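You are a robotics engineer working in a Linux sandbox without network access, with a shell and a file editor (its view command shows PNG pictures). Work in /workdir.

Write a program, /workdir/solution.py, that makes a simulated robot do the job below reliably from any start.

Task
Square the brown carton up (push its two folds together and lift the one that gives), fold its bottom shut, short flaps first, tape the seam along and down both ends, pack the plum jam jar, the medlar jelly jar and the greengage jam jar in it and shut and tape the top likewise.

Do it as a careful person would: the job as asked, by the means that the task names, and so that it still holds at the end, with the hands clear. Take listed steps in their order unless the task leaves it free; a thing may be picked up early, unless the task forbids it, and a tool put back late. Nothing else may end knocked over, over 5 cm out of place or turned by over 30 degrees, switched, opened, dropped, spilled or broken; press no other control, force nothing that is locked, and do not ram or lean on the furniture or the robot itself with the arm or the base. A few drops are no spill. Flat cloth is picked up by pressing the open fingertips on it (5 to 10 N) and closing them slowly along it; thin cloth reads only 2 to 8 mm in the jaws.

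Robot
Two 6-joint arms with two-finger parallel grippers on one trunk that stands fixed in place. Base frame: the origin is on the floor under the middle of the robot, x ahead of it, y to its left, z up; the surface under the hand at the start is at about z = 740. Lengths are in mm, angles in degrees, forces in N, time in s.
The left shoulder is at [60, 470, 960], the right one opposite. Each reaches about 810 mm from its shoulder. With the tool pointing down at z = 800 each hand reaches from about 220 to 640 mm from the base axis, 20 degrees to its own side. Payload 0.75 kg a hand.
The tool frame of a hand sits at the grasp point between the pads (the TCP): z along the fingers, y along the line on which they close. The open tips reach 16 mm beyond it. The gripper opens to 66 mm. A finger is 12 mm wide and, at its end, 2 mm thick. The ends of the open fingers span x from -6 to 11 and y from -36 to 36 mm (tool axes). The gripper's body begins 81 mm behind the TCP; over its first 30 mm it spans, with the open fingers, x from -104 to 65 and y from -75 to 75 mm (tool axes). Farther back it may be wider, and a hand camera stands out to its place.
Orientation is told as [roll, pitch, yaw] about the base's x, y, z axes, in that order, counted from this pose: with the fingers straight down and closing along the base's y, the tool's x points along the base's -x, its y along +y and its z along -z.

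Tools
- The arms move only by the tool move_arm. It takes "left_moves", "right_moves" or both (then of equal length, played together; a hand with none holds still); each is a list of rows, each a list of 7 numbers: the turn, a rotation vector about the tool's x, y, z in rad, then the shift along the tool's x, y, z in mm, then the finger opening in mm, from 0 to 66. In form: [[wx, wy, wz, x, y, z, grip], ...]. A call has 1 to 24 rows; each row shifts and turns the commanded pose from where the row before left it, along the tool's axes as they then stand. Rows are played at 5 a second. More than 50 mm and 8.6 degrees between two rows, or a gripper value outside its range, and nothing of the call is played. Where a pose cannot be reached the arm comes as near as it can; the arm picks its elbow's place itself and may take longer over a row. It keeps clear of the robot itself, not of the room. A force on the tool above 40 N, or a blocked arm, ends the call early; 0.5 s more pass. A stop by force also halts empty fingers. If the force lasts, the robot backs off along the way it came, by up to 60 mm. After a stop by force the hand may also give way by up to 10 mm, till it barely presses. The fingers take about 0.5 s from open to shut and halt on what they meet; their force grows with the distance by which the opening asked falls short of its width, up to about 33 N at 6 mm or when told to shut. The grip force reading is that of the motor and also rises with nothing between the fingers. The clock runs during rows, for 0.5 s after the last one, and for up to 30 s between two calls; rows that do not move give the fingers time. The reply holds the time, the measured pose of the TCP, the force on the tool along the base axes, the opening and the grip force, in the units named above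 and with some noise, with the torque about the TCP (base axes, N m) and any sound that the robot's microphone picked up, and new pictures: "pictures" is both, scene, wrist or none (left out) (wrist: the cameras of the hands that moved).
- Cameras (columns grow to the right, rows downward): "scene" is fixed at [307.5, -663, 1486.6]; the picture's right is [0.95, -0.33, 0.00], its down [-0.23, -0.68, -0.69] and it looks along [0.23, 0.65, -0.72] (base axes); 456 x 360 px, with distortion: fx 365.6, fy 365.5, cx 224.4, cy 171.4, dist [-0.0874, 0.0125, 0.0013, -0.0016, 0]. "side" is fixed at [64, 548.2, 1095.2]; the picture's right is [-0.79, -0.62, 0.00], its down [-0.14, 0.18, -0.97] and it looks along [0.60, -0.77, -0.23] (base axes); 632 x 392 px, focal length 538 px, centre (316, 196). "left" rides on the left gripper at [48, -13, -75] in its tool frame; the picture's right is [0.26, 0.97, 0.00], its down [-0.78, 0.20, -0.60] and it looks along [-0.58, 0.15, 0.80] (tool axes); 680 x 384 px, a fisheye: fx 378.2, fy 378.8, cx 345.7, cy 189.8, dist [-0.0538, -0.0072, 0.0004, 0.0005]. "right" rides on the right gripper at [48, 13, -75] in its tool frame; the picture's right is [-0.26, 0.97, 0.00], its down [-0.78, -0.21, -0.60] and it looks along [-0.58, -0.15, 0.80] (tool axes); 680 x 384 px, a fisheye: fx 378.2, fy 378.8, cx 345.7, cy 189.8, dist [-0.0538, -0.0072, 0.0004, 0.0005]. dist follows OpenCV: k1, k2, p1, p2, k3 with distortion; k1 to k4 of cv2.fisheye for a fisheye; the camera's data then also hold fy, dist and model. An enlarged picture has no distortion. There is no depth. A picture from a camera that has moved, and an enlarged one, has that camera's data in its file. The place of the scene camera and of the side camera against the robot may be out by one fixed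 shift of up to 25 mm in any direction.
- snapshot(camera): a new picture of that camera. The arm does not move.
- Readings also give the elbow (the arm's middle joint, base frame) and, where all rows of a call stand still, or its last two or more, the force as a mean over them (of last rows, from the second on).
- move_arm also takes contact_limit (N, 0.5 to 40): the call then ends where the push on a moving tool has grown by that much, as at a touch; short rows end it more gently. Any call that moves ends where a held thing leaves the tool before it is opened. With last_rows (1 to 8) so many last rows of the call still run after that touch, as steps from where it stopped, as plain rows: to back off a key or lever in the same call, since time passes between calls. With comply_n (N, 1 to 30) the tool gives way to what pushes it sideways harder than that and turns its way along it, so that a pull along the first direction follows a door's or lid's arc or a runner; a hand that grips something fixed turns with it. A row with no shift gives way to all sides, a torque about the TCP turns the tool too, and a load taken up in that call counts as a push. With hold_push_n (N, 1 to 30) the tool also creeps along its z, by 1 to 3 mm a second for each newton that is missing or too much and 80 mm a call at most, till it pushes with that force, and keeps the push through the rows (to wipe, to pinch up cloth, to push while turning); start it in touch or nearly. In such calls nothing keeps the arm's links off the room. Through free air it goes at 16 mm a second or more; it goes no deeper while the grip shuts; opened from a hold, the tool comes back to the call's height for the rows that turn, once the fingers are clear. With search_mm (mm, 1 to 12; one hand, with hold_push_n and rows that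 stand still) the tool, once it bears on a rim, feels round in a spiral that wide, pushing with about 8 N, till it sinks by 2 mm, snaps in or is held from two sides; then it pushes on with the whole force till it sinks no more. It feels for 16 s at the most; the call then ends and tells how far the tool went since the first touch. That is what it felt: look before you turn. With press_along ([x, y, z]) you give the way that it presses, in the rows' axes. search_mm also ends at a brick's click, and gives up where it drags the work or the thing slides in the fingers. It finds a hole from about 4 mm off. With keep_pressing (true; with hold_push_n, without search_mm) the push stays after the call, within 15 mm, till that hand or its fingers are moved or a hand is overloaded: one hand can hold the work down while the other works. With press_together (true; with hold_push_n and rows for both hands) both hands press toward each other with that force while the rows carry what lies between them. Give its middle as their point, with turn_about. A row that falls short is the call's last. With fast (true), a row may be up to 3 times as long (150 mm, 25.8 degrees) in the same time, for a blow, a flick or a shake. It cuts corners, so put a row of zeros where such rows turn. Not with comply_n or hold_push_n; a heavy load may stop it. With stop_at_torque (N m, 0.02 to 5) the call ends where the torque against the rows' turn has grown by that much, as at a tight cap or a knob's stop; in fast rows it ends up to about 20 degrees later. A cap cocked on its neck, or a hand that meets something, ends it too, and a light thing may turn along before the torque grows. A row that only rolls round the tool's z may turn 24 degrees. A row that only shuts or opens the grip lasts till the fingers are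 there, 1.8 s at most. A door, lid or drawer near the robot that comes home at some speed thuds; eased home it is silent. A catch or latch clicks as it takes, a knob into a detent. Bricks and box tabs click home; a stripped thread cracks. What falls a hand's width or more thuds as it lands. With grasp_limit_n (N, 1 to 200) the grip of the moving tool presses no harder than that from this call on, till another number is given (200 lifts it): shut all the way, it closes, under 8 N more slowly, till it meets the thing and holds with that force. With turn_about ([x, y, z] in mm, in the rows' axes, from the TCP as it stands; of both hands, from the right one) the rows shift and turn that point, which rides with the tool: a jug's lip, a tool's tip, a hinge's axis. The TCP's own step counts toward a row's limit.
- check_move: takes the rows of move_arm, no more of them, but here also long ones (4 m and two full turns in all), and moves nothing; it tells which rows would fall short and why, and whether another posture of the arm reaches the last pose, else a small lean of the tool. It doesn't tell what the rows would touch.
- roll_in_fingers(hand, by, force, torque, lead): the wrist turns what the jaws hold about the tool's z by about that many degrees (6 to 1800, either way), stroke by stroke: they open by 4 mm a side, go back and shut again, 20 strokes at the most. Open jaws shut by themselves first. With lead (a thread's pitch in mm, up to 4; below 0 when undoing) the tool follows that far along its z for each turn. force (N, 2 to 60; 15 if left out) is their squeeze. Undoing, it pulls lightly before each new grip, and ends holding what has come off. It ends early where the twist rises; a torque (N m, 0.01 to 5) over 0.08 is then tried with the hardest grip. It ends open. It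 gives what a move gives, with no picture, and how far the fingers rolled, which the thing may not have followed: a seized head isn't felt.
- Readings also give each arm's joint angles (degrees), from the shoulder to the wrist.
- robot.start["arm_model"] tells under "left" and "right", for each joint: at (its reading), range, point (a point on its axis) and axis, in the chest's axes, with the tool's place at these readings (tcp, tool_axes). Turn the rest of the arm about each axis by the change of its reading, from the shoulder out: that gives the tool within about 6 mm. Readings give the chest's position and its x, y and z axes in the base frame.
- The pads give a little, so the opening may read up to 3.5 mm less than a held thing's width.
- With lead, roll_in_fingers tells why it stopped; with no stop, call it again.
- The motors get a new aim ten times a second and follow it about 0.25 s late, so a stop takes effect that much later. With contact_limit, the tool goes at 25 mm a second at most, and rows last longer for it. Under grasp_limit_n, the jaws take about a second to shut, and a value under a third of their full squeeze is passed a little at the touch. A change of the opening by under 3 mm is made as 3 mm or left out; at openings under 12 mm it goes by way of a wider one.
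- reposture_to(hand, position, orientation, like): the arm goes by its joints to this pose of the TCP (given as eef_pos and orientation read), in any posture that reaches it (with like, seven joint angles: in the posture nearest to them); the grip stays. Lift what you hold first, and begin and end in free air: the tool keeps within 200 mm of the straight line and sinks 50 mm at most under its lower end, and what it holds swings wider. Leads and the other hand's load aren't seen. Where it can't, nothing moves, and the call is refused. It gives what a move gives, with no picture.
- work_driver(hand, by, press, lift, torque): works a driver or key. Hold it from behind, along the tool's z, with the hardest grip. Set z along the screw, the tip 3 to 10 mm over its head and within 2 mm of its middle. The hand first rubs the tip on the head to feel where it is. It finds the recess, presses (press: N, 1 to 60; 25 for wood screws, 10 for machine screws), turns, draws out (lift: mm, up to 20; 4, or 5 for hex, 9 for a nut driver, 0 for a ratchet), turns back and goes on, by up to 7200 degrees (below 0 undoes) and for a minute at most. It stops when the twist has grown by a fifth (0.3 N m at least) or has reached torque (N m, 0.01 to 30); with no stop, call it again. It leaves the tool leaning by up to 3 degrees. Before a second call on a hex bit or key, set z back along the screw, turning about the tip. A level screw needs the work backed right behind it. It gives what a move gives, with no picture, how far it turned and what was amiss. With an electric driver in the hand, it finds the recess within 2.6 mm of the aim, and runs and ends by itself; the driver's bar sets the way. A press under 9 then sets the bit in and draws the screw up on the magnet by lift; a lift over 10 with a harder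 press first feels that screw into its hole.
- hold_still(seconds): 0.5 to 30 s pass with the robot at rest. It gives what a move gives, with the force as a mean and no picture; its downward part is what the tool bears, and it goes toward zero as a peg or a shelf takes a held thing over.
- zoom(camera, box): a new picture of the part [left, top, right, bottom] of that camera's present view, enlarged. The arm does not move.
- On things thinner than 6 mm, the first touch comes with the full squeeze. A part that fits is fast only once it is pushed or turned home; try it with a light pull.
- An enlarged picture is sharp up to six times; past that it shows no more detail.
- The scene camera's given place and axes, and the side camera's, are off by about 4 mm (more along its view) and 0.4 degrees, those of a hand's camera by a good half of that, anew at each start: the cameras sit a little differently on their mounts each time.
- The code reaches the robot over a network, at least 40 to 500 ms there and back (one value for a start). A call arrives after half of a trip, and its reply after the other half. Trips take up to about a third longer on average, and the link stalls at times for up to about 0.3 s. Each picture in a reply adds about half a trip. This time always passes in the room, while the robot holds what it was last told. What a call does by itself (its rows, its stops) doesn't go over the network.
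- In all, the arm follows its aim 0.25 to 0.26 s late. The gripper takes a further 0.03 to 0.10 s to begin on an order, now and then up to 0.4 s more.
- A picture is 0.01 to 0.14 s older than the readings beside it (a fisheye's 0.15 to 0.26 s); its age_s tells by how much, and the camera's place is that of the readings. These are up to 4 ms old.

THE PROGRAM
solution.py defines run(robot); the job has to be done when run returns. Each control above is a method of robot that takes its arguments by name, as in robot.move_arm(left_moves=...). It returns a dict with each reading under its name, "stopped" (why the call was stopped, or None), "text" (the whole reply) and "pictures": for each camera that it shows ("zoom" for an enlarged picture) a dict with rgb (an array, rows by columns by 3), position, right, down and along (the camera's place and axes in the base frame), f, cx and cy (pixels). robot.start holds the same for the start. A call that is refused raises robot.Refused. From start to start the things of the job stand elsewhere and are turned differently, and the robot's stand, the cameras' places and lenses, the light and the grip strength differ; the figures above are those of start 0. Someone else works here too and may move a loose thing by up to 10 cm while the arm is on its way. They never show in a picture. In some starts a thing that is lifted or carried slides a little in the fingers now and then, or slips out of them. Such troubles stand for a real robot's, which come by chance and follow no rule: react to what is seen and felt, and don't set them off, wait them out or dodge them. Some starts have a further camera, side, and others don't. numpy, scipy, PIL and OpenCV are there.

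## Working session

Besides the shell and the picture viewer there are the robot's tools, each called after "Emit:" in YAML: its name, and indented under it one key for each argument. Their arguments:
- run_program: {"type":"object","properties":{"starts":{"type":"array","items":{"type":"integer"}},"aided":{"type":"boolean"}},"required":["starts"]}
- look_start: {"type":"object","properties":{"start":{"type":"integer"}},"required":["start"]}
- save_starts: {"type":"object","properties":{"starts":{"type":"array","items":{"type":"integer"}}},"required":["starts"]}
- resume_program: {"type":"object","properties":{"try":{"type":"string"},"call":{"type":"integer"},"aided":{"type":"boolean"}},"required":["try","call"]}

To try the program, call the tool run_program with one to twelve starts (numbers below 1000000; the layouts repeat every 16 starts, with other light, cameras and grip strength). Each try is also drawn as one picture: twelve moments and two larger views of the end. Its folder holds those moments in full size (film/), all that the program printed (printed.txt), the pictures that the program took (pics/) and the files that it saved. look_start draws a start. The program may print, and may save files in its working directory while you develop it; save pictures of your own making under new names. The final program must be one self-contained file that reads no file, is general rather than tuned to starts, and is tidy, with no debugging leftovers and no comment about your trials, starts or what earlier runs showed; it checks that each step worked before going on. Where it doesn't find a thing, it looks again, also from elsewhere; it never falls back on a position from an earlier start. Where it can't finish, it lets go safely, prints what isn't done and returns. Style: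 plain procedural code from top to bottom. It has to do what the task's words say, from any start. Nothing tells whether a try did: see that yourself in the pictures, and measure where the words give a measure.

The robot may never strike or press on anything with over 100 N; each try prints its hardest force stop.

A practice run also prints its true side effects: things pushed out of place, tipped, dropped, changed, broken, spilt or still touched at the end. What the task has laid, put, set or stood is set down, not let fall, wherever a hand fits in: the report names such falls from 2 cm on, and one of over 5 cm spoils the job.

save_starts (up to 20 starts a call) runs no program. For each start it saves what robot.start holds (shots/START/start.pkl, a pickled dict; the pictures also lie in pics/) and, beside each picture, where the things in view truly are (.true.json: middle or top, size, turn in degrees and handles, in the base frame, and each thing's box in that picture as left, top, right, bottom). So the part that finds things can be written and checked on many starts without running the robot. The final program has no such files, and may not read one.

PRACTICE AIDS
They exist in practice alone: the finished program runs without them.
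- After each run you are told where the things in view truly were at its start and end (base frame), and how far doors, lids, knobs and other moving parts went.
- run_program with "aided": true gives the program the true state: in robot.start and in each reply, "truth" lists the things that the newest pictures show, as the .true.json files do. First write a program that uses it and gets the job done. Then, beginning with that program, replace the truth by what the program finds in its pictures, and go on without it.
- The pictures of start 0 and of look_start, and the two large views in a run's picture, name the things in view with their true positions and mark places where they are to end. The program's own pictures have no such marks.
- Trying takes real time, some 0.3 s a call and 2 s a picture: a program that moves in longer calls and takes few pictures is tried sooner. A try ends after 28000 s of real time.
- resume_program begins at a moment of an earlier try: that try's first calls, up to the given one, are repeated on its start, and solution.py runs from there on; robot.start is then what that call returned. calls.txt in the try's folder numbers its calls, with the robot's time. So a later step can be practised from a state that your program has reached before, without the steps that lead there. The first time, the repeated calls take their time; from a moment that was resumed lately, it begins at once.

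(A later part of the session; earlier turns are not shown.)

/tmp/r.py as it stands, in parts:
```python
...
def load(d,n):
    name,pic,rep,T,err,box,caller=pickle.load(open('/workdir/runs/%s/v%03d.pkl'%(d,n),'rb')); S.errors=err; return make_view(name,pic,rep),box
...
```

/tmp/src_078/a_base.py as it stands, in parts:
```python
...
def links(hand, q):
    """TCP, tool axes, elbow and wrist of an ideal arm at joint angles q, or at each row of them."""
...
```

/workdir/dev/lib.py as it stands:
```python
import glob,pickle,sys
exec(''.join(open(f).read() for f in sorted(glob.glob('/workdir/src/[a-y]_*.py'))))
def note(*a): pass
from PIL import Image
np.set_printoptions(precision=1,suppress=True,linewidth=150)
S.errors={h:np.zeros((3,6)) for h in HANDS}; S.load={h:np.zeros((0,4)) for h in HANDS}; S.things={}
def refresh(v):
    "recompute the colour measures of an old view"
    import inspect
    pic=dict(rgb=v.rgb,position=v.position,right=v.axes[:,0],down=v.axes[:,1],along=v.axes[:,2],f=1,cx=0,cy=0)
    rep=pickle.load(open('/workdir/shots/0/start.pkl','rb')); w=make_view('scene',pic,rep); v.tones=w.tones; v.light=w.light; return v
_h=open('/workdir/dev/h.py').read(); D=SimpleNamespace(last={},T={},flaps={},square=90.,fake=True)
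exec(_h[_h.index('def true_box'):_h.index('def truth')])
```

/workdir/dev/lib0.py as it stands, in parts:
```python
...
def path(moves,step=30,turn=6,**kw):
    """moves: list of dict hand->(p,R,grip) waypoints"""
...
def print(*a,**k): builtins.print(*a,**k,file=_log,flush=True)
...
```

View /workdir/runs/078_start6/film.png

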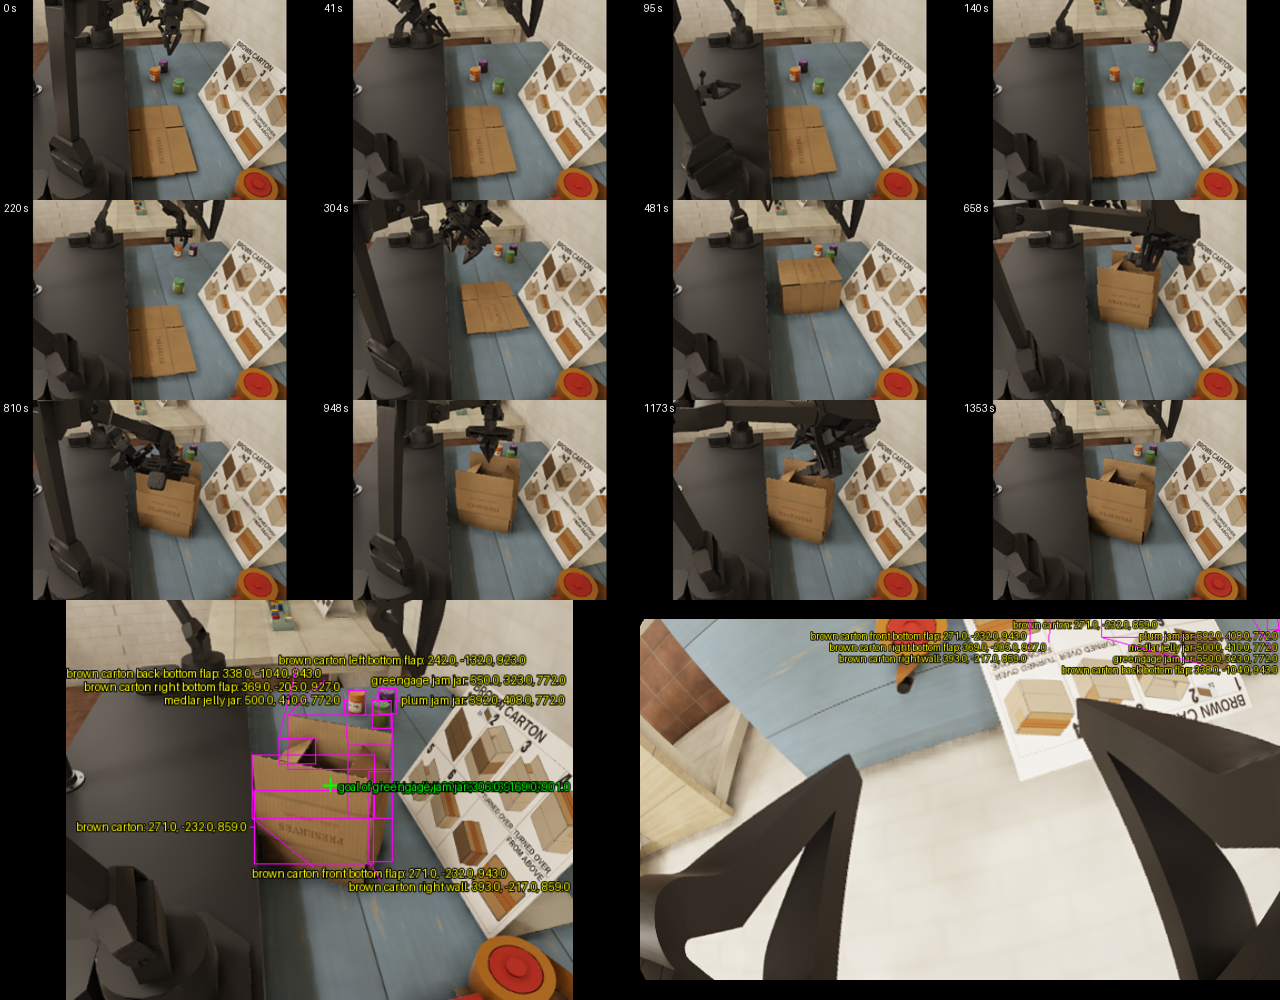

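```bash
cd /workdir && cat > dev/sv.py <<'E'
"""python3 dev/sv.py RUN who [hand] : servo records of the calls made by function who"""
import sys,pickle,numpy as np
np.set_printoptions(precision=0,suppress=True)
for run in sys.argv[1].split(','):
    s=pickle.load(open('/workdir/runs/%s/servo.pkl'%run,'rb')); print(run)
    a,b=[int(x) for x in sys.argv[2].split(':')]
    for i,r in enumerate(s):
        if a<=i<b and (len(sys.argv)<4 or r[1]==sys.argv[3]): print(i,r[0],r[1][0],'aim',np.array(r[2][0]),'lead',np.array(r[3][0] if isinstance(r[3],tuple) else r[3]),'trim',r[4][:3],'F',np.array(r[6]),'push',np.array(r[7]))
E
cat src/b_motion.py; awk '$2>548 && $2<570' runs/078_start6/calls.txt | cut -c1-200
```

```text
# ---------------------------------------------------------------- readings

def read_pose(reply, hand):
    """The TCP's pose as the motors tell it."""
    R = Rotation.from_euler("xyz", reply[hand + "_orientation"], degrees=True).as_matrix() @ TOOL_DOWN
    return np.array(reply[hand + "_eef_pos"], float), R


def read_joints(reply, hand):
    coarse = np.delete(np.array(reply[hand + "_joint angles"], float), 2)
    fine = ideal_joints(hand, *read_pose(reply, hand), flip_of(coarse))[0]
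    return np.r_[np.clip(fine[:3], coarse[:3] - .05, coarse[:3] + .05), coarse[3:]]


def take(reply):
    S.reply = reply
    S.joints = {hand: read_joints(reply, hand) for hand in HANDS}
    return reply


def where(hand):
    return true_pose(hand, S.joints[hand])


def aimed(hand):
    return true_pose(hand, S.aim[hand])


def lag(hand):
    """How far the fingertips are from where they are told to be."""
    return where(hand)[0] - aimed(hand)[0]


def width(hand):
    return S.reply[hand + "_gripper_width"]


def wait(seconds):
    take(S.robot.hold_still(seconds=seconds))


# ---------------------------------------------------------------- moving

JOINT_FRICTION, JOINT_STIFFNESS = vec(.1, .55, .45, .28, .22, .17), vec(1.25, 4.6, 4, 1.2, 1.2, .2)
NOTHING, NOWHERE = np.zeros((0, 4)), np.zeros((1, 4))
FULL_GRIP = 200
HELD_WIDTHS = {"carton": (1.4, 5), "tape gun": (17, 28), "jar": (42, 54)}


def strain(hand, q, force, point):
    """How far the joints must be ordered on to exert a force at a point given in tool axes."""
    p, R = true_pose(hand, q + np.eye(7, 6) * .1)
    places = p + R @ point
    return (places[:6] - places[6]) @ force / np.radians(.1) / 1000 / JOINT_STIFFNESS


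def command_for(hand, q):
    """The order that brings the joints to q in spite of their friction, their sag and what they bear."""
    S.lead[hand] = np.clip(S.lead[hand] + (q - S.aim[hand]) / .2, -1, 1)
    S.aim[hand] = q
    sag = vec(0, .7 * sin(q[1] + 11) + .9 * sin(q[1] + q[2]) - .35, .45 * sin(q[1] + q[2]), 0, 0, 0)
    if S.weight[hand]:
        sag -= strain(hand, q, Z * S.weight[hand], S.load[hand][:, :3].mean(0))
    return q + S.lead[hand] * JOINT_FRICTION + S.trim[hand] - sag + strain(hand, q, S.push[hand], S.point[hand])


def start_afresh(hand):
    """Takes the place where the arm stands as its aim."""
    S.aim[hand], S.command[hand] = S.joints[hand], links(hand, S.joints[hand])[:2]
    S.lead[hand], S.trim[hand], S.push[hand], S.unsure[hand] = np.zeros(6), np.zeros(6), STILL, True


def reposture(hand, q):
    tcp, R = links(hand, q)[:2]
    angles = Rotation.from_matrix(R @ TOOL_DOWN).as_euler("xyz", degrees=True)
    take(S.robot.reposture_to(hand=hand, position=tcp.tolist(), orientation=angles.tolist(), like=np.insert(q, 2, 0).tolist()))
    S.aim[hand], S.command[hand], S.unsure[hand] = q, (tcp, R), False


def play(track, **options):
    """Plays a track: for each row, by hand, joint angles, an opening and a push. Tells whether it ran to its end."""
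    rows = {hand: [] for hand in track[0]}
    for step in track:
        old = dict(S.command)
        for hand, (q, S.opening[hand], S.push[hand]) in step.items():
            S.command[hand] = links(hand, command_for(hand, q))[:2]
        parts = int(max(max(norm(S.command[h][0] - old[h][0]) / 49, norm(turn_of(S.command[h][1] @ old[h][1].T)) / 8.4)
                        for h in step)) + 1
        for hand in step:
            poses = [between(old[hand], S.command[hand], k / parts) for k in range(parts + 1)]
            rows[hand] += [[*np.radians(turn_of(a[1].T @ b[1])).tolist(), *((b[0] - a[0]) @ a[1]).tolist(), float(S.opening[hand])]
                           for a, b in zip(poses, poses[1:])]
    count = len(next(iter(rows.values())))
    for part in np.array_split(np.arange(count), (count + 23) // 24):
        reply = take(S.robot.move_arm(**{h + "_moves": [r[i] for i in part] for h, r in rows.items()}, **options))
        stopped = reply["stopped"] or "out of reach" in reply["text"]
        if stopped:
            note("STOP", reply["stopped"] or [t for t in reply["text"].split("\n") if "out of reach" in t])  #D
            for hand in HANDS if reply["stopped"] else rows:
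                start_afresh(hand)
        for hand in rows:
            if S.weight[hand] and (width(hand) < HELD_WIDTHS[S.held[hand]][0] / 2 or "left the tool" in str(stopped)):
                S.weight[hand] = 0
                raise Trouble("the %s has slipped out of the fingers" % S.held[hand])
        if stopped:
            return False
    return True


def goal(hand, pose=None, opening=None, push=None):
    """A waypoint: a hand's pose, opening and the force that it exerts. What is left out stays."""
    return {hand: (pose, opening, push)}


def glide(*waypoints, speed=20, spin=5, **options):
    """Moves the fingertips along straight lines. speed and spin are the most mm and degrees of a row."""
    hands = [h for h in HANDS if any(h in w for w in waypoints)]
    now, track = {h: (aimed(h), S.opening[h], S.push[h]) for h in hands}, []
    for waypoint in waypoints:
        then = {h: [old if new is None else new for old, new in zip(now[h], waypoint.get(h, now[h]))] for h in hands}
        count = int(max(max(norm(then[h][0][0] - now[h][0][0]) / speed, norm(then[h][2] - now[h][2]) / 2.5,
                            norm(turn_of(then[h][0][1] @ now[h][0][1].T)) / spin) for h in hands) + .99)
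        for share in np.linspace(0, 1, max(count, 1) + 1)[1:]:
            found = {h: joints_for(h, between(now[h][0], then[h][0], share), flip_of(S.aim[h])) for h in hands}
            last = {h: track[-1][h][0] if track else S.aim[h] for h in hands}
            if any(room < 0 or np.abs(q - last[h]).max() > 90 for h, (q, room) in found.items()):
                note("REACH", found)  #D
                raise Trouble("a move is out of the arm's reach")
            track.append({h: (found[h][0], then[h][1], now[h][2] + (then[h][2] - now[h][2]) * share) for h in hands})
        now = then
    return play(track, **options)


def go(hand, *poses, **options):
    return glide(*[goal(hand, pose) for pose in poses], **options)


def shift(hand, by, **options):
    return go(hand, moved(aimed(hand), by), **options)


def grip(hand, opening, **options):
    return glide(*[goal(hand, opening=opening)] * 2, **options)


def take_hold(hand, thing, squeeze=FULL_GRIP):
    grip(hand, 0, grasp_limit_n=squeeze)
    note("hold", thing, width(hand), lag(hand))  #D
    if not HELD_WIDTHS[thing][0] < width(hand) < HELD_WIDTHS[thing][1]:
        raise Trouble("the fingers have missed the %s" % thing)
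    S.held[hand] = thing


def let_go(hand, opening):
    S.held[hand], S.load[hand], S.weight[hand], S.point[hand] = None, NOTHING, 0, STILL
    grip(hand, opening)


def touch_down(*hands):
    """Lowers the fingertips till they bear on something. Returns the heights at which they do."""
    for _ in range(9):
        sinking = [h for h in hands if lag(h)[2] + S.reply[h + "_ft_force"][2] < 16]
        if sinking:
            glide({h: (moved(aimed(h), -Z * 2.5), None, None) for h in sinking})
    note("touch", *[(where(h)[0][2], lag(h)[2], S.reply[h + "_ft_force"][2]) for h in hands])  #D
    return {h: where(h)[0][2] for h in hands}


def correct(hand, most, gain=.9, way=None):
    """Trims a hand's orders by what it falls short of its aim, but not the way it pushes. Returns that, in mm."""
    p, R = where(hand)
    way = S.push[hand] / (norm(S.push[hand]) + 1e-9) if way is None else way
    off = lag(hand) + (R - aimed(hand)[1]) @ S.point[hand]
    short = S.aim[hand] - joints_for(hand, (p - way * (off @ way), R), flip_of(S.aim[hand]))[0]
    off = norm(off - way * (off @ way))
    if off > 1.5:
        S.trim[hand] = np.clip(S.trim[hand] + short * gain, -most, most)
        S.lead[hand] = np.clip(S.lead[hand] + short / .1, -1, 1)
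    return off


def settle(*hands, most=2):
    """Trims the orders, by at most so many degrees, till the hands stand where they are aimed."""
    for _ in range(3):
        off = [goal(h) for h in hands if correct(h, most) > 1.5]
        if not off:
            return
        glide(*[dict(item for waypoint in off for item in waypoint.items())] * 2)


def slacken(*hands):
    for hand in hands:
        S.trim[hand] = np.zeros(6)


def force_through(*waypoints, **options):
    """Moves along waypoints against a load, trimming the orders at each."""
    for waypoint in waypoints:
        if not glide(waypoint, **options):
            raise Trouble("a hand is blocked")
        for hand in waypoint:
            correct(hand, vec(7, 3, 3, 4, 6, 4), .7)


# ---------------------------------------------------------------- finding a way

FIXED = [DECK, (vec(0, 0, TABLE - 50), np.eye(3), vec(2000, 2000, 50)), (vec(-220, 0, 1200), np.eye(3), vec(80, 150, 400))] + [
    (p - Z * 60, np.eye(3), vec(60, 80, 80)) for p in SHOULDER.values()]
PACE = vec(6, 5, 6, 9, 8, 12)
REST = vec(10, -25, 85, 0, 95, 10)


def obstacles(*but):
    return FIXED + [block for name, blocks in S.things.items() if name not in but for block in blocks]


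def clearance(hand, q, opening, blocks, other=None):
    """The gap between an arm at q and the blocks or the other arm."""
    balls = arm_balls(hand, q, opening)
    other = arm_balls(OTHER[hand], S.aim[OTHER[hand]], S.opening[OTHER[hand]]) if other is None else other
    return np.minimum(block_gap(balls, blocks), ball_gap(balls, other) - 12)


def joint_line(a, b, pace=PACE):
    return np.linspace(a, b, int(np.abs((b - a) / pace).max()) + 2)[1:]


def find_way(hand, end, opening):
    """Corners of a free path of the joints, found by growing two random trees toward each other."""
    blocks, start = obstacles(), S.aim[hand]
    ends = np.array([start, end])
    snug = np.minimum(clearance(hand, ends, opening, blocks), 22) - 2

    def free(a, b):
        q = joint_line(a, b, PACE / 4)
        away = np.abs((q[:, None] - ends) / PACE).max(-1)
        return (clearance(hand, q, opening, blocks) > np.minimum((snug + 4 * away).min(1), 20)).all()

    trees, random = [[[start]], [[end]]], np.random.default_rng(1)
    way = [start, end] if free(start, end) else None
    for attempt in range(1500):
        if way:
            break
        mine, theirs = trees[attempt % 2], trees[1 - attempt % 2]
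        middle = start + (end - start) * random.random()
        target = middle + (REST - middle) * random.random() * vec(1, 1, 1, .3, .3, .3) + random.normal(size=6) * PACE * 3
        branch = min(mine, key=lambda b: norm((b[-1] - target) / PACE))
        new = joint_line(branch[-1], np.clip(target, JOINT_LOW + 4, JOINT_HIGH - 4), PACE * random.uniform(1, 6))[0]
        if abs(new[4]) > 12 and free(branch[-1], new):
            mine.append(branch + [new])
            other = min(theirs, key=lambda b: norm((b[-1] - new) / PACE))
            if free(new, other[-1]):
                way = (mine[-1] + other[::-1])[::1 if attempt % 2 == 0 else -1]
    if not way:
        raise Trouble("no free way for the %s arm" % hand)
    corners = [0]
    while corners[-1] < len(way) - 1:
        here = corners[-1]
        corners.append(next(k for k in range(len(way) - 1, here, -1) if k == here + 1 or free(way[here], way[k])))
    return [way[k] for k in corners]


def travel(hand, q, opening=None, pace=1.0):
    """Takes an arm through free air to joint angles q."""
    opening = S.opening[hand] if opening is None else opening
    for _ in range(2):
        if S.unsure[hand]:
            reposture(hand, S.joints[hand])
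        S.trim[hand] = np.zeros(6)
        corners = find_way(hand, q, max(opening, S.opening[hand]))
        steps = np.vstack([joint_line(a, b, PACE * pace) for a, b in zip(corners, corners[1:])])
        steps = steps[np.abs(steps[:, 4]) > min(6, abs(q[4]) - .1)]
        flips = np.flatnonzero(np.diff(np.sign(np.r_[S.aim[hand][4], steps[:, 4]])))
        for k, part in enumerate(np.split(steps, flips)):
            if k:
                reposture(hand, part[0])
            if len(part) and not play([{hand: (step, opening, STILL)} for step in part]):
                break
        else:
            return
    raise Trouble("the %s arm was stopped on its way" % hand)


def rest(*hands):
    for hand in hands:
        travel(hand, REST)


def posture(hand, ways, opening=66, but=(), other=None, least=-1e9, spare=1):
    """Of several ways, each a list of poses, the one that the arm follows with most room.

    Returns its number and the joint angles at its first pose. least is the gap that it has to keep,
    spare the degrees to the joints' limits.
    """
    best, blocks = (-1e9, None, None), [b for b in obstacles(*but) if b is not FIXED[1]]
    for number, poses in enumerate(ways):
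        for flip in (1, -1):
            q, room = map(np.array, zip(*[joints_for(hand, pose, flip) for pose in poses]))
            if room.min() < spare or np.abs(np.diff(q, axis=0)).max(initial=0) > 100:
                continue
            gap = clearance(hand, q, opening, blocks, other).min()
            score = min(room.min(), 15) + 2 * min(gap, 12) - .01 * np.abs(q[0] - S.aim[hand]).sum()
            if gap > least and score > best[0]:
                best = score, number, q[0]
    if best[1] is None:
        raise Trouble("the %s arm cannot reach" % hand)
    best[0] > 25 or note("posture", hand, *best)  #D
    return best[1:]


def first_that_works(plan, choices):
    for choice in choices:
        try:
            return choice, plan(choice)
        except Trouble:
            pass
    raise Unreachable("the arm has no room or reach for a step")
339 549.5 s move_arm
340 550.4 s move_arm
341 551.4 s move_arm
342 552.1 s move_arm
343 552.2 s snapshot
344 553.1 s move_arm
345 553.9 s move_arm
346 556.5 s move_arm
347 558.1 s move_arm
348 559.4 s move_arm
349 560.4 s move_arm
350 561.5 s move_arm
351 562.7 s move_arm
352 563.9 s move_arm
353 565.0 s move_arm
354 565.8 s move_arm
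355 567.8 s move_arm
```

```bash
cd /workdir && cat > /tmp/t1.py <<'E'
import sys,pickle,glob,numpy as np
exec(open('/workdir/dev/lib.py').read()) if 0 else None
np.set_printoptions(precision=0,suppress=True)
sys.path.insert(0,'/workdir')
src=open('/workdir/src/a_base.py').read(); exec(src)
for run in sorted(glob.glob('/workdir/runs/07[48]_*')):
    try: s=pickle.load(open(run+'/servo.pkl','rb'))
    except Exception as e: continue
    # wedge: find right records where successive tilt -> approximated by force before 'wedged'
    R=[r for r in s if r[1]=='right']
    P=[links('right',r[2])[:2] for r in R]
    out=[]
    for i in range(1,len(R)):
        p,M=P[i]; t=np.degrees(np.arccos(-M[2,2])); p0,M0=P[i-1]; t0=np.degrees(np.arccos(-M0[2,2]))
        if i>8 and 11<t<19 and R[i][0]=='glide':
            ts=[np.degrees(np.arccos(-P[k][1][2,2])) for k in range(i-7,i+1)]
            if all(22<x<31 for x in ts[:4]) and ts[4]<ts[3]-3 and ts[7]>ts[6]:
                lagz=[links('right',R[k][5])[0][2]-P[k][0][2] for k in range(i-7,i+1)]
                print(run[-12:],'z %.0f'%p[2],'Fz',np.array([R[k][6][2] for k in range(i-7,i+1)]),'lag',np.array(lagz))
E
python3 /tmp/t1.py; grep -h -A0 "wedged" runs/07[48]_*/log.txt | cut -c1-150
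```

```text
/074_start10 z 904 Fz [ 0.  1. -1. -1.  1.  3.  5.  7.] lag [ 2. -2. -2.  0.  1.  5.  4.  3.]
/074_start10 z 835 Fz [-1.  0. -1. -0.  1.  2.  2.  3.] lag [ 1.  2. -3.  0. -0.  2.  1.  3.]
/074_start12 z 906 Fz [ 0.  0. -0.  1.  1.  3.  4.  9.] lag [ 0. -1. -0. -0.  1.  1.  4.  7.]
/074_start12 z 836 Fz [ 0. -1. -1. -1.  0.  2.  2.  2.] lag [-2. -1. -0.  0.  1.  3.  1.  1.]
/074_start14 z 904 Fz [ 1.  0. -0.  1.  1.  3.  5.  5.] lag [ 1. -2. -0. -1.  1.  4.  2.  3.]
/074_start14 z 835 Fz [-0.  2. -1. -1. -0.  3.  5.  6.] lag [-0.  2. -3.  0.  0.  4.  4.  5.]
s/074_start2 z 905 Fz [ 1. -0.  1.  1.  0.  2.  4.  6.] lag [ 3. -2. -1. -0.  1.  2.  3.  5.]
s/074_start2 z 837 Fz [ 0.  2. -1.  0.  1.  4.  9. 14.] lag [ 1.  2. -3.  0.  2.  5.  7.  9.]
/074_start23 z 910 Fz [0. 1. 1. 2. 0. 0. 2. 4.] lag [-1.  1. -0. -0. -0.  0.  3.  3.]
s/074_start3 z 904 Fz [-0.  1.  1.  1.  0.  2.  2.  9.] lag [ 3. -2. -1. -0. -0.  2.  0.  9.]
s/074_start3 z 836 Fz [-0.  1.  0.  0.  0.  2.  3.  3.] lag [ 0.  2. -2. -0.  1.  2.  2.  2.]
s/074_start5 z 907 Fz [1. 1. 1. 1. 1. 3. 5. 8.] lag [ 3. -3. -0. -0.  1.  2.  6.  4.]
s/074_start5 z 837 Fz [ 0.  2. -0. -1. -0.  1.  2.  7.] lag [-1. -1. -3.  0.  1.  1.  4.  5.]
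s/074_start8 z 905 Fz [-1.  0. -1.  0.  1.  2.  7. 10.] lag [ 3. -2. -2. -1.  2.  5.  5.  7.]
s/074_start8 z 834 Fz [ 0.  0. -1. -1. -0. -1.  3.  5.] lag [-0. -1. -1.  1.  0.  0.  3.  3.]
s/078_start0 z 910 Fz [ 0.  1.  0.  1. -0.  1.  2.  4.] lag [ 2. -0. -1.  0. -0. -0.  1.  4.]
s/078_start0 z 840 Fz [ 0. -0. -1.  0. -1.  1.  4.  7.] lag [-1. -0. -2.  0.  1.  3.  3.  6.]
/078_start15 z 905 Fz [-0.  1.  0. -0. -0.  1.  5.  8.] lag [ 1.  0. -1.  1.  0.  2.  5.  5.]
078_start150 z 910 Fz [-1.  0. -0.  0.  2.  5.  9.  6.] lag [ 2. -3. -2.  0.  2.  6.  5. -2.]
078_start150 z 842 Fz [-0.  1. -1. -0. -2.  4.  8. 10.] lag [-1.  0. -2.  1.  2.  5.  6.  5.]
078_start155 z 905 Fz [-0.  1. -0.  0.  0.  1.  3.  7.] lag [-0. -1. -1.  1.  0.  1.  5.  6.]
078_start155 z 834 Fz [-1.  1. -2. -0. -0.  1.  3.  6.] lag [ 0.  2. -2. -1.  1.  2.  2.  3.]
/078_start23 z 910 Fz [ 0.  2. -0.  0.  0.  1.  2.  5.] lag [ 1.  1. -1. -1. -0.  1.  1.  4.]
/078_start23 z 839 Fz [-1.  1. -1. -0.  0. -0.  2.  4.] lag [ 1.  2. -2. -1.  1.  2.  2.  3.]
/078_start27 z 902 Fz [-0.  1.  0.  1.  1.  1.  0.  1.] lag [-1. -1. -2.  1.  0.  1.  1. -0.]
/078_start27 z 834 Fz [-1.  0. -1.  0.  0. -0.  3.  4.] lag [-0.  0. -1.  1.  0.  3.  3.  2.]
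s/078_start6 z 912 Fz [-0.  1. -0.  1.  2.  7. 12. 20.] lag [ 2. -1. -1.  0.  1.  7. 10. 12.]
s/078_start6 z 912 Fz [ 1.  0. -0. -0.  1.  7. 12. 18.] lag [-1.  0. -0.  0.  1.  6.  8. 11.]
s/078_start6 z 912 Fz [-1.  1. -0.  0.  0.  8. 14. 20.] lag [-1.  0. -1. -0.  1.  7.  8.  8.]
wedged C (361 -124 859) yaw -33 up (0 -0 -57) sq 93 lb:94 rb:86 L (-3 -1 -8) (1 -8 -0) 0 R (-0 -1 -1) (4 2 3) 42
--
wedged C (366 -109 790) yaw 151 up (-0 -0 57) sq 89 fb:90 bb:90 lb:90 rb:90 lt:86 ft:-3 rt:94 L (1 1 -6) (1 -7 -2) 0 R (4 -1 2) (5 3 3) 46
--
wedged C (357 -119 859) yaw -34 up (0 0 -57) sq 91 lb:94 rb:91 L (1 1 -7) (1 -6 -2) 0 R (-0 -2 -4) (2 0 7) 44
--
wedged C (367 -109 790) yaw 150 up (-0 -0 57) sq 87 bb:90 fb:90 lb:90 lt:86 ft:-4 rb:90 rt:94 L (-0 1 -6) (1 -6 -2) 0 R (4 -2 1) (6 4 2) 46
--
wedged C (349 -116 859) yaw -29 up (-0 -0 -57) sq 92 lb:93 rb:87 L (-1 2 -4) (1 -8 -1) 0 R (0 -0 -0) (3 1 3) 44
--
wedged C (359 -112 790) yaw 152 up (-0 -0 57) sq 90 lt:91 rt:95 lb:90 fb:90 bb:90 rb:90 L (-0 1 -7) (3 -7 -3) 0 R (1 -3 -5) (4 2 6) 43
--
wedged C (358 -126 859) yaw -34 up (-0 -0 -57) sq 90 lb:91 rb:89 L (-0 1 -6) (1 -7 -1) 0 R (1 -1 -3) (2 -1 10) 42
--
wedged C (358 -111 790) yaw 152 up (-0 -0 57) sq 87 lb:90 fb:90 lt:83 bb:90 rb:90 rt:94 L (-1 2 -6) (2 -7 -2) 0 R (1 -4 -6) (6 4 12) 39
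--
wedged C (362 -112 859) yaw -31 up (-0 0 -57) sq 93 lb:94 rb:88 L (0 0 -6) (2 -6 -1) 0 R (1 -1 -1) (1 -1 3) 44
--
wedged C (357 -115 859) yaw -28 up (0 -0 -57) sq 92 lb:95 ft:3 rb:91 L (-2 0 -7) (2 -7 -0) 0 R (-1 -1 -4) (3 -0 7) 44
--
wedged C (361 -114 790) yaw 149 up (-0 -0 57) sq 87 lb:90 fb:90 lt:87 bb:90 rb:90 rt:95 L (-1 1 -7) (2 -6 -2) 0 R (3 -2 -0) (6 4 2) 45
--
wedged C (362 -122 859) yaw -33 up (-0 -0 -57) sq 92 lb:92 rb:85 L (-1 0 -8) (2 -8 -1) 0 R (-2 -0 -1) (0 -1 4) 43
--
wedged C (370 -108 790) yaw 151 up (-0 0 57) sq 90 lb:90 fb:90 lt:87 ft:-5 bb:90 rb:90 rt:95 L (-1 1 -7) (2 -7 -2) 0 R (3 -1 -1) (4 2 6) 44
--
wedged C (356 -120 859) yaw -29 up (0 0 -57) sq 90 lb:94 rb:88 L (1 1 -7) (2 -7 -1) 0 R (-2 -0 -4) (3 0 9) 42
--
wedged C (364 -109 790) yaw 152 up (-0 -0 57) sq 90 lt:88 bb:90 lb:90 fb:90 rt:95 rb:90 L (-0 2 -6) (2 -6 -2) 0 R (3 -3 -0) (5 3 2) 45
--
wedged C (357 -119 859) yaw -33 up (-0 -0 -57) sq 90 lb:91 rb:88 L (-1 0 -7) (2 -8 -1) 0 R (-0 -0 1) (2 -1 5) 44
--
wedged C (365 -112 790) yaw 151 up (0 -0 57) sq 87 lb:90 fb:90 bb:90 rb:90 lt:90 rt:97 L (0 1 -7) (2 -8 -2) 0 R (1 -3 -5) (2 1 3) 45
--
wedged C (356 -119 859) yaw -30 up (-0 -0 -57) sq 89 lb:93 rb:89 L (1 0 -6) (1 -7 -1) 0 R (-1 0 -2) (2 -1 6) 44
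--
wedged C (350 -114 859) yaw -26 up (0 -0 -57) sq 93 ft:3 lb:95 rb:84 L (0 2 -6) (1 -5 -2) 0 R (0 -2 -3) (3 2 3) 42
--
wedged C (349 -110 790) yaw 151 up (-0 -0 57) sq 87 lt:86 lb:90 fb:90 bb:90 rt:97 rb:90 L (-0 3 -6) (1 -7 -2) 0 R (-1 -5 -7) (4 3 6) 42
--
wedged C (361 -123 859) yaw -34 up (0 -0 -57) sq 92 lb:95 rb:89 L (0 -1 -6) (2 -8 -2) 0 R (-1 -1 -4) (3 0 6) 44
--
wedged C (368 -109 790) yaw 150 up (0 -0 57) sq 87 lb:90 fb:90 bb:90 rb:90 lt:86 ft:-5 rt:95 L (-1 1 -7) (1 -6 -2) 0 R (5 -3 -1) (4 0 6) 45
--
wedged C (359 -117 859) yaw -35 up (0 -0 -57) sq 91 lb:92 rb:88 L (-2 0 -5) (2 -8 -2) 0 R (-1 -2 -1) (2 -0 5) 43
--
wedged C (369 -106 790) yaw 151 up (0 0 57) sq 88 lb:90 bb:90 fb:90 rb:90 lt:89 ft:-3 rt:95 L (1 2 -6) (2 -8 -1) 0 R (2 -2 -1) (3 2 5) 45
--
wedged C (357 -111 862) yaw -31 up (1 2 -57) sq 93 rb:89 lb:97 L (0 1 -8) (1 -6 -1) 0 R (0 -0 0) (4 4 0) 46
--
wedged C (364 -109 790) yaw 151 up (-0 0 57) sq 90 bb:90 rb:90 fb:90 lb:90 rt:93 lt:86 L (0 1 -7) (1 -6 -2) 0 R (5 -3 1) (6 2 2) 45
```

```bash
cd /workdir && sed -n '/CK 3/,$p' runs/078_start139/log.txt | cut -c1-180 | head -40; echo; sed -n '/CK 6/,$p' runs/078_start15/log.txt | cut -c1-200 | head -70
```

```text
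CK 3 t 465.5
recheck open_carton 0.91 3
touch (738 9 12.4) (742 5.9 16.4)
squeezed C (405 -55 747) yaw -90 up (57 0 -0) sq 2.3  L (1 0 1) (-1 22 -2) 0 R (-3 5 1) (-2 -22 -3) 50
6 behind 0.23
10 behind -0.26
15 behind -0.11
opening C (405 -53 762) yaw -90 up (57 0 -0) sq 14.8  L (1 -0 2) (-1 21 0) 0 R (-1 4 -0) (1 -18 -1) 50
22 behind -0.74
30 behind -0.2
40 behind -0.72
52 behind 0.71
65 behind 2.9
80 behind 2.3
opening C (407 1 814) yaw -91 up (57 -1 0) sq 81  L (0 -1 1) (0 5 -4) 0 R (2 2 1) (-0 -6 8) 50
92 behind 0.11
102 behind 10
110 behind 7.3
opening C (408 12 814) yaw -92 up (57 -2 -0) sq 129  L (6 4 2) (-2 8 -2) 0 R (2 -9 -11) (-2 -8 3) 50
left out C (400 37 795) yaw -90 up (57 0 0) sq 132  L (-1 0 3) (4 -0 -3) 0 R (-6 -0 -13) (-3 -2 2) 50
overbent C (409 70 793) yaw -90 up (57 -0 0) sq 135  L (-1 0 4) (2 -1 -2) 0 R (2 3 7) (-2 -3 9) 50
survey 0.99 C (410 27 812) yaw -90 up (57 0 0) sq 91 
  is C (409 26 814) yaw -90 up (57 -0 -0) sq 91 
CK 4 t 550.3
recheck upend 0.98 2.3
hold carton 2.6 (-1.1 1.7 -0.67)
upended C (353 -108 866) yaw -27 up (-4 2 -57) sq 90 lb:-3 L (-0 -1 -0) (-4 5 -0) 3 R (-4 1 4) (0 -0 -0) 66
survey 0.7 C (361 -109 858) yaw -26 up (-0 0 -57) sq 86 
survey 0.65 C (361 -108 858) yaw -26 up (-0 0 -57) sq 87 
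survey 0.66 C (362 -107 857) yaw -26 up (0 -0 -57) sq 87 
TROUBLE <lambda> the carton does not look as it should t 620.4
REACH left:((56 24 17.1 18 89 138) -3.3)
REACH left:((57 26 17.1 17.2 87 138) -3)
survey 0.67 C (361 -109 858) yaw -26 up (-0 0 -57) sq 87 
survey 0.64 C (361 -108 858) yaw -26 up (-0 0 -57) sq 87 
survey 0.68 C (362 -108 858) yaw -26 up (-0 0 -57) sq 87 
TROUBLE <lambda> the carton does not look as it should t 669.9
REACH left:((56 24 17.1 18 89 138) -3.3)
REACH left:((57 26 17.1 17.2 87 138) -3)
survey 0.64 C (361 -109 859) yaw -26 up (-0 0 -57) sq 87 

CK 6 t 642.0
gun (399 -438 10.8) (-0.6 1.8 6.8) 1 (389 -441 769) 10
   score 0.56 1
recheck carry_box 0.83 4.6
carried C (353 -109 859) yaw -28 up (-0 0 -57) sq 89 lb:88 ft:-4 fb:48 bb:51 bt:4 rb:88 L (-1 -0 2) (-0 13 3) 66 R (1 1 1) (-9 -13 9) 66
survey 0.92 C (360 -108 857) yaw -27 up (-1 -0 -57) sq 88 fb:48 bb:51 lb:86 rb:88
  is C (353 -109 859) yaw -28 up (-0 -0 -57) sq 89 lb:88 fb:48 bb:51 bt:3 rb:88
gun (400 -440 10.6) (0.9 -2.2 -0.18) 1 (389 -441 769) 10
hold tape gun 22 (2.1 -2.2 1)
   seat (-3.7 0.15 -0.04 1.2 -2.7 2.4) 0.84 33
posture right -57 0 (22 13.6 74 32 63 -51)
   seat (-2.5 -1.7 1.1 0.02 -1.8 0.99) 0.84 33
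recheck hold_long_flaps 0.74 1.5
held C (352 -111 859) yaw -28 up (-0 0 -57) sq 89 lb:90 fb:90 bb:90 rb:90 L (-2 -1 1) (-4 3 22) 25 R (-0 -1 6) (-3 -0 -5) 22
(124 -45 90) lag (0 1 -1)
(116 -45 90 -5) lag (1 3 0)
(116 -25 90 -5 -1) lag (2 -3 0)
(116 -6 90 -3 -1.5) lag (1 2 -1)
(92 13 90 -2) lag (-6 -0 -4)
   seat (-0.28 -2.3 3.2 0.17 -1.1 5.2) 0.85 33
(89 14 90 -2) lag (-6 -2 -4)
(88 12 90 -1.5 7) lag (-4 1 1)
   seat (-0.55 -1.9 3.1 -0.14 -0.07 2.4) 0.84 33
(8 12 89 -1.5 4.5) lag (4 1 -0)
posture left 24 0 (50 39 55 -151 -57 -49)
(-40 12 65 -1.5 3) lag (-1 1 1)
   seat (-0.65 -0.54 2.5 -0.36 2.1 5) 0.89 33
(-80 12 48 -1.5 3) lag (-2 2 -1)
   seat (-0.78 -0.96 2.8 0.21 2 5.3) 0.88 33
(-92 12 43 -2 3) lag (-1 1 -0)
(-112 12 30 -2.5) lag (-9 1 3)
(-120 -20 25 0 1) lag (-6 -1 1)
   seat (-0.85 -0.93 2.1 1.5 1.2 0.31) 0.83 33
(-116 -20 25 5) lag (-0 -1 -0)
   seat (-1.5 -1 1.6 2.1 1.5 3.2) 0.83 33
(-116 -17 25 6) lag (-1 0 0)
(-116 -25 25 5.5 1) lag (1 3 -1)
   seat (-1.3 -1.1 1.3 2.3 4.2 7.3) 0.85 33
(-116 -36 26 5.5 1) lag (-3 -3 2)
   seat (-1.1 -1.3 0.69 3.5 6.3 7.9) 0.87 34
(-116 -48 29 5.5 1) lag (-6 -1 2)
   seat (-1.4 -1.3 0.78 3.3 6.3 7.3) 0.87 33
(-123 -48 70 3) lag (-3 5 -3)
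(-150 30 60) lag (-0 1 1)
survey 0.9 C (359 -111 857) yaw -25 up (-0 -1 -57) sq 89 fb:50 bb:48 lb:87 rb:88
  is C (355 -111 859) yaw -26 up (-0 -0 -57) sq 89 lb:90 fb:90 bb:90 bt:4 rb:90
tape (105 102 103 103 103 101 103 100)
tape (89 82 81 79 79 79 76 80 76 78 77 82 80)
tape (36 40 36 34 35 32 36 36)
CK 7 t 933.9
gun (403 -435 39) (3.8 -5.2 2.9) 0.48 (391 -437 769) 11
   score 0.26 -1
gun (404 -436 39) (4.6 -5.7 3.2) 0.43 (391 -437 769) 11
   score 0.29 -1
gun (534 -78 238) (12.3 -4.3 2.1) 0.21 (391 -437 769) 11
   score 0.31 -1
gun (468 -716 4) (-0 -0.01 0.01) 0 (391 -437 769) 11
   score 0.26 -1
gun (670 -288 135) (-1.5 7.9 -1.4) 0.32 (391 -437 769) 11
   score 0.27 -1
TROUBLE stow_gun the tape gun is not to be seen t 954.3
survey 0.84 C (362 -111 858) yaw -25 up (-1 -1 -57) sq 88 fb:90 bb:90 lb:90 rb:90
  is C (355 -111 859) yaw -26 up (-0 -0 -57) sq 89 lb:90 fb:90 bb:90 bt:4 rb:90
gun (372 -500 356) (-7.8 2.6 -0.34) 0.19 (391 -437 769) 11
   score 0.27 -1
gun (239 -248 100) (-7.9 -10 4.4) 0.29 (391 -437 769) 11
   score 0.29 -1
gun (432 -455 97) (6 -0.51 0.58) 0.36 (391 -437 769) 11
   score 0.26 -1
gun (506 -136 250) (9.9 -8.3 5.7) 0.48 (391 -437 769) 11
```

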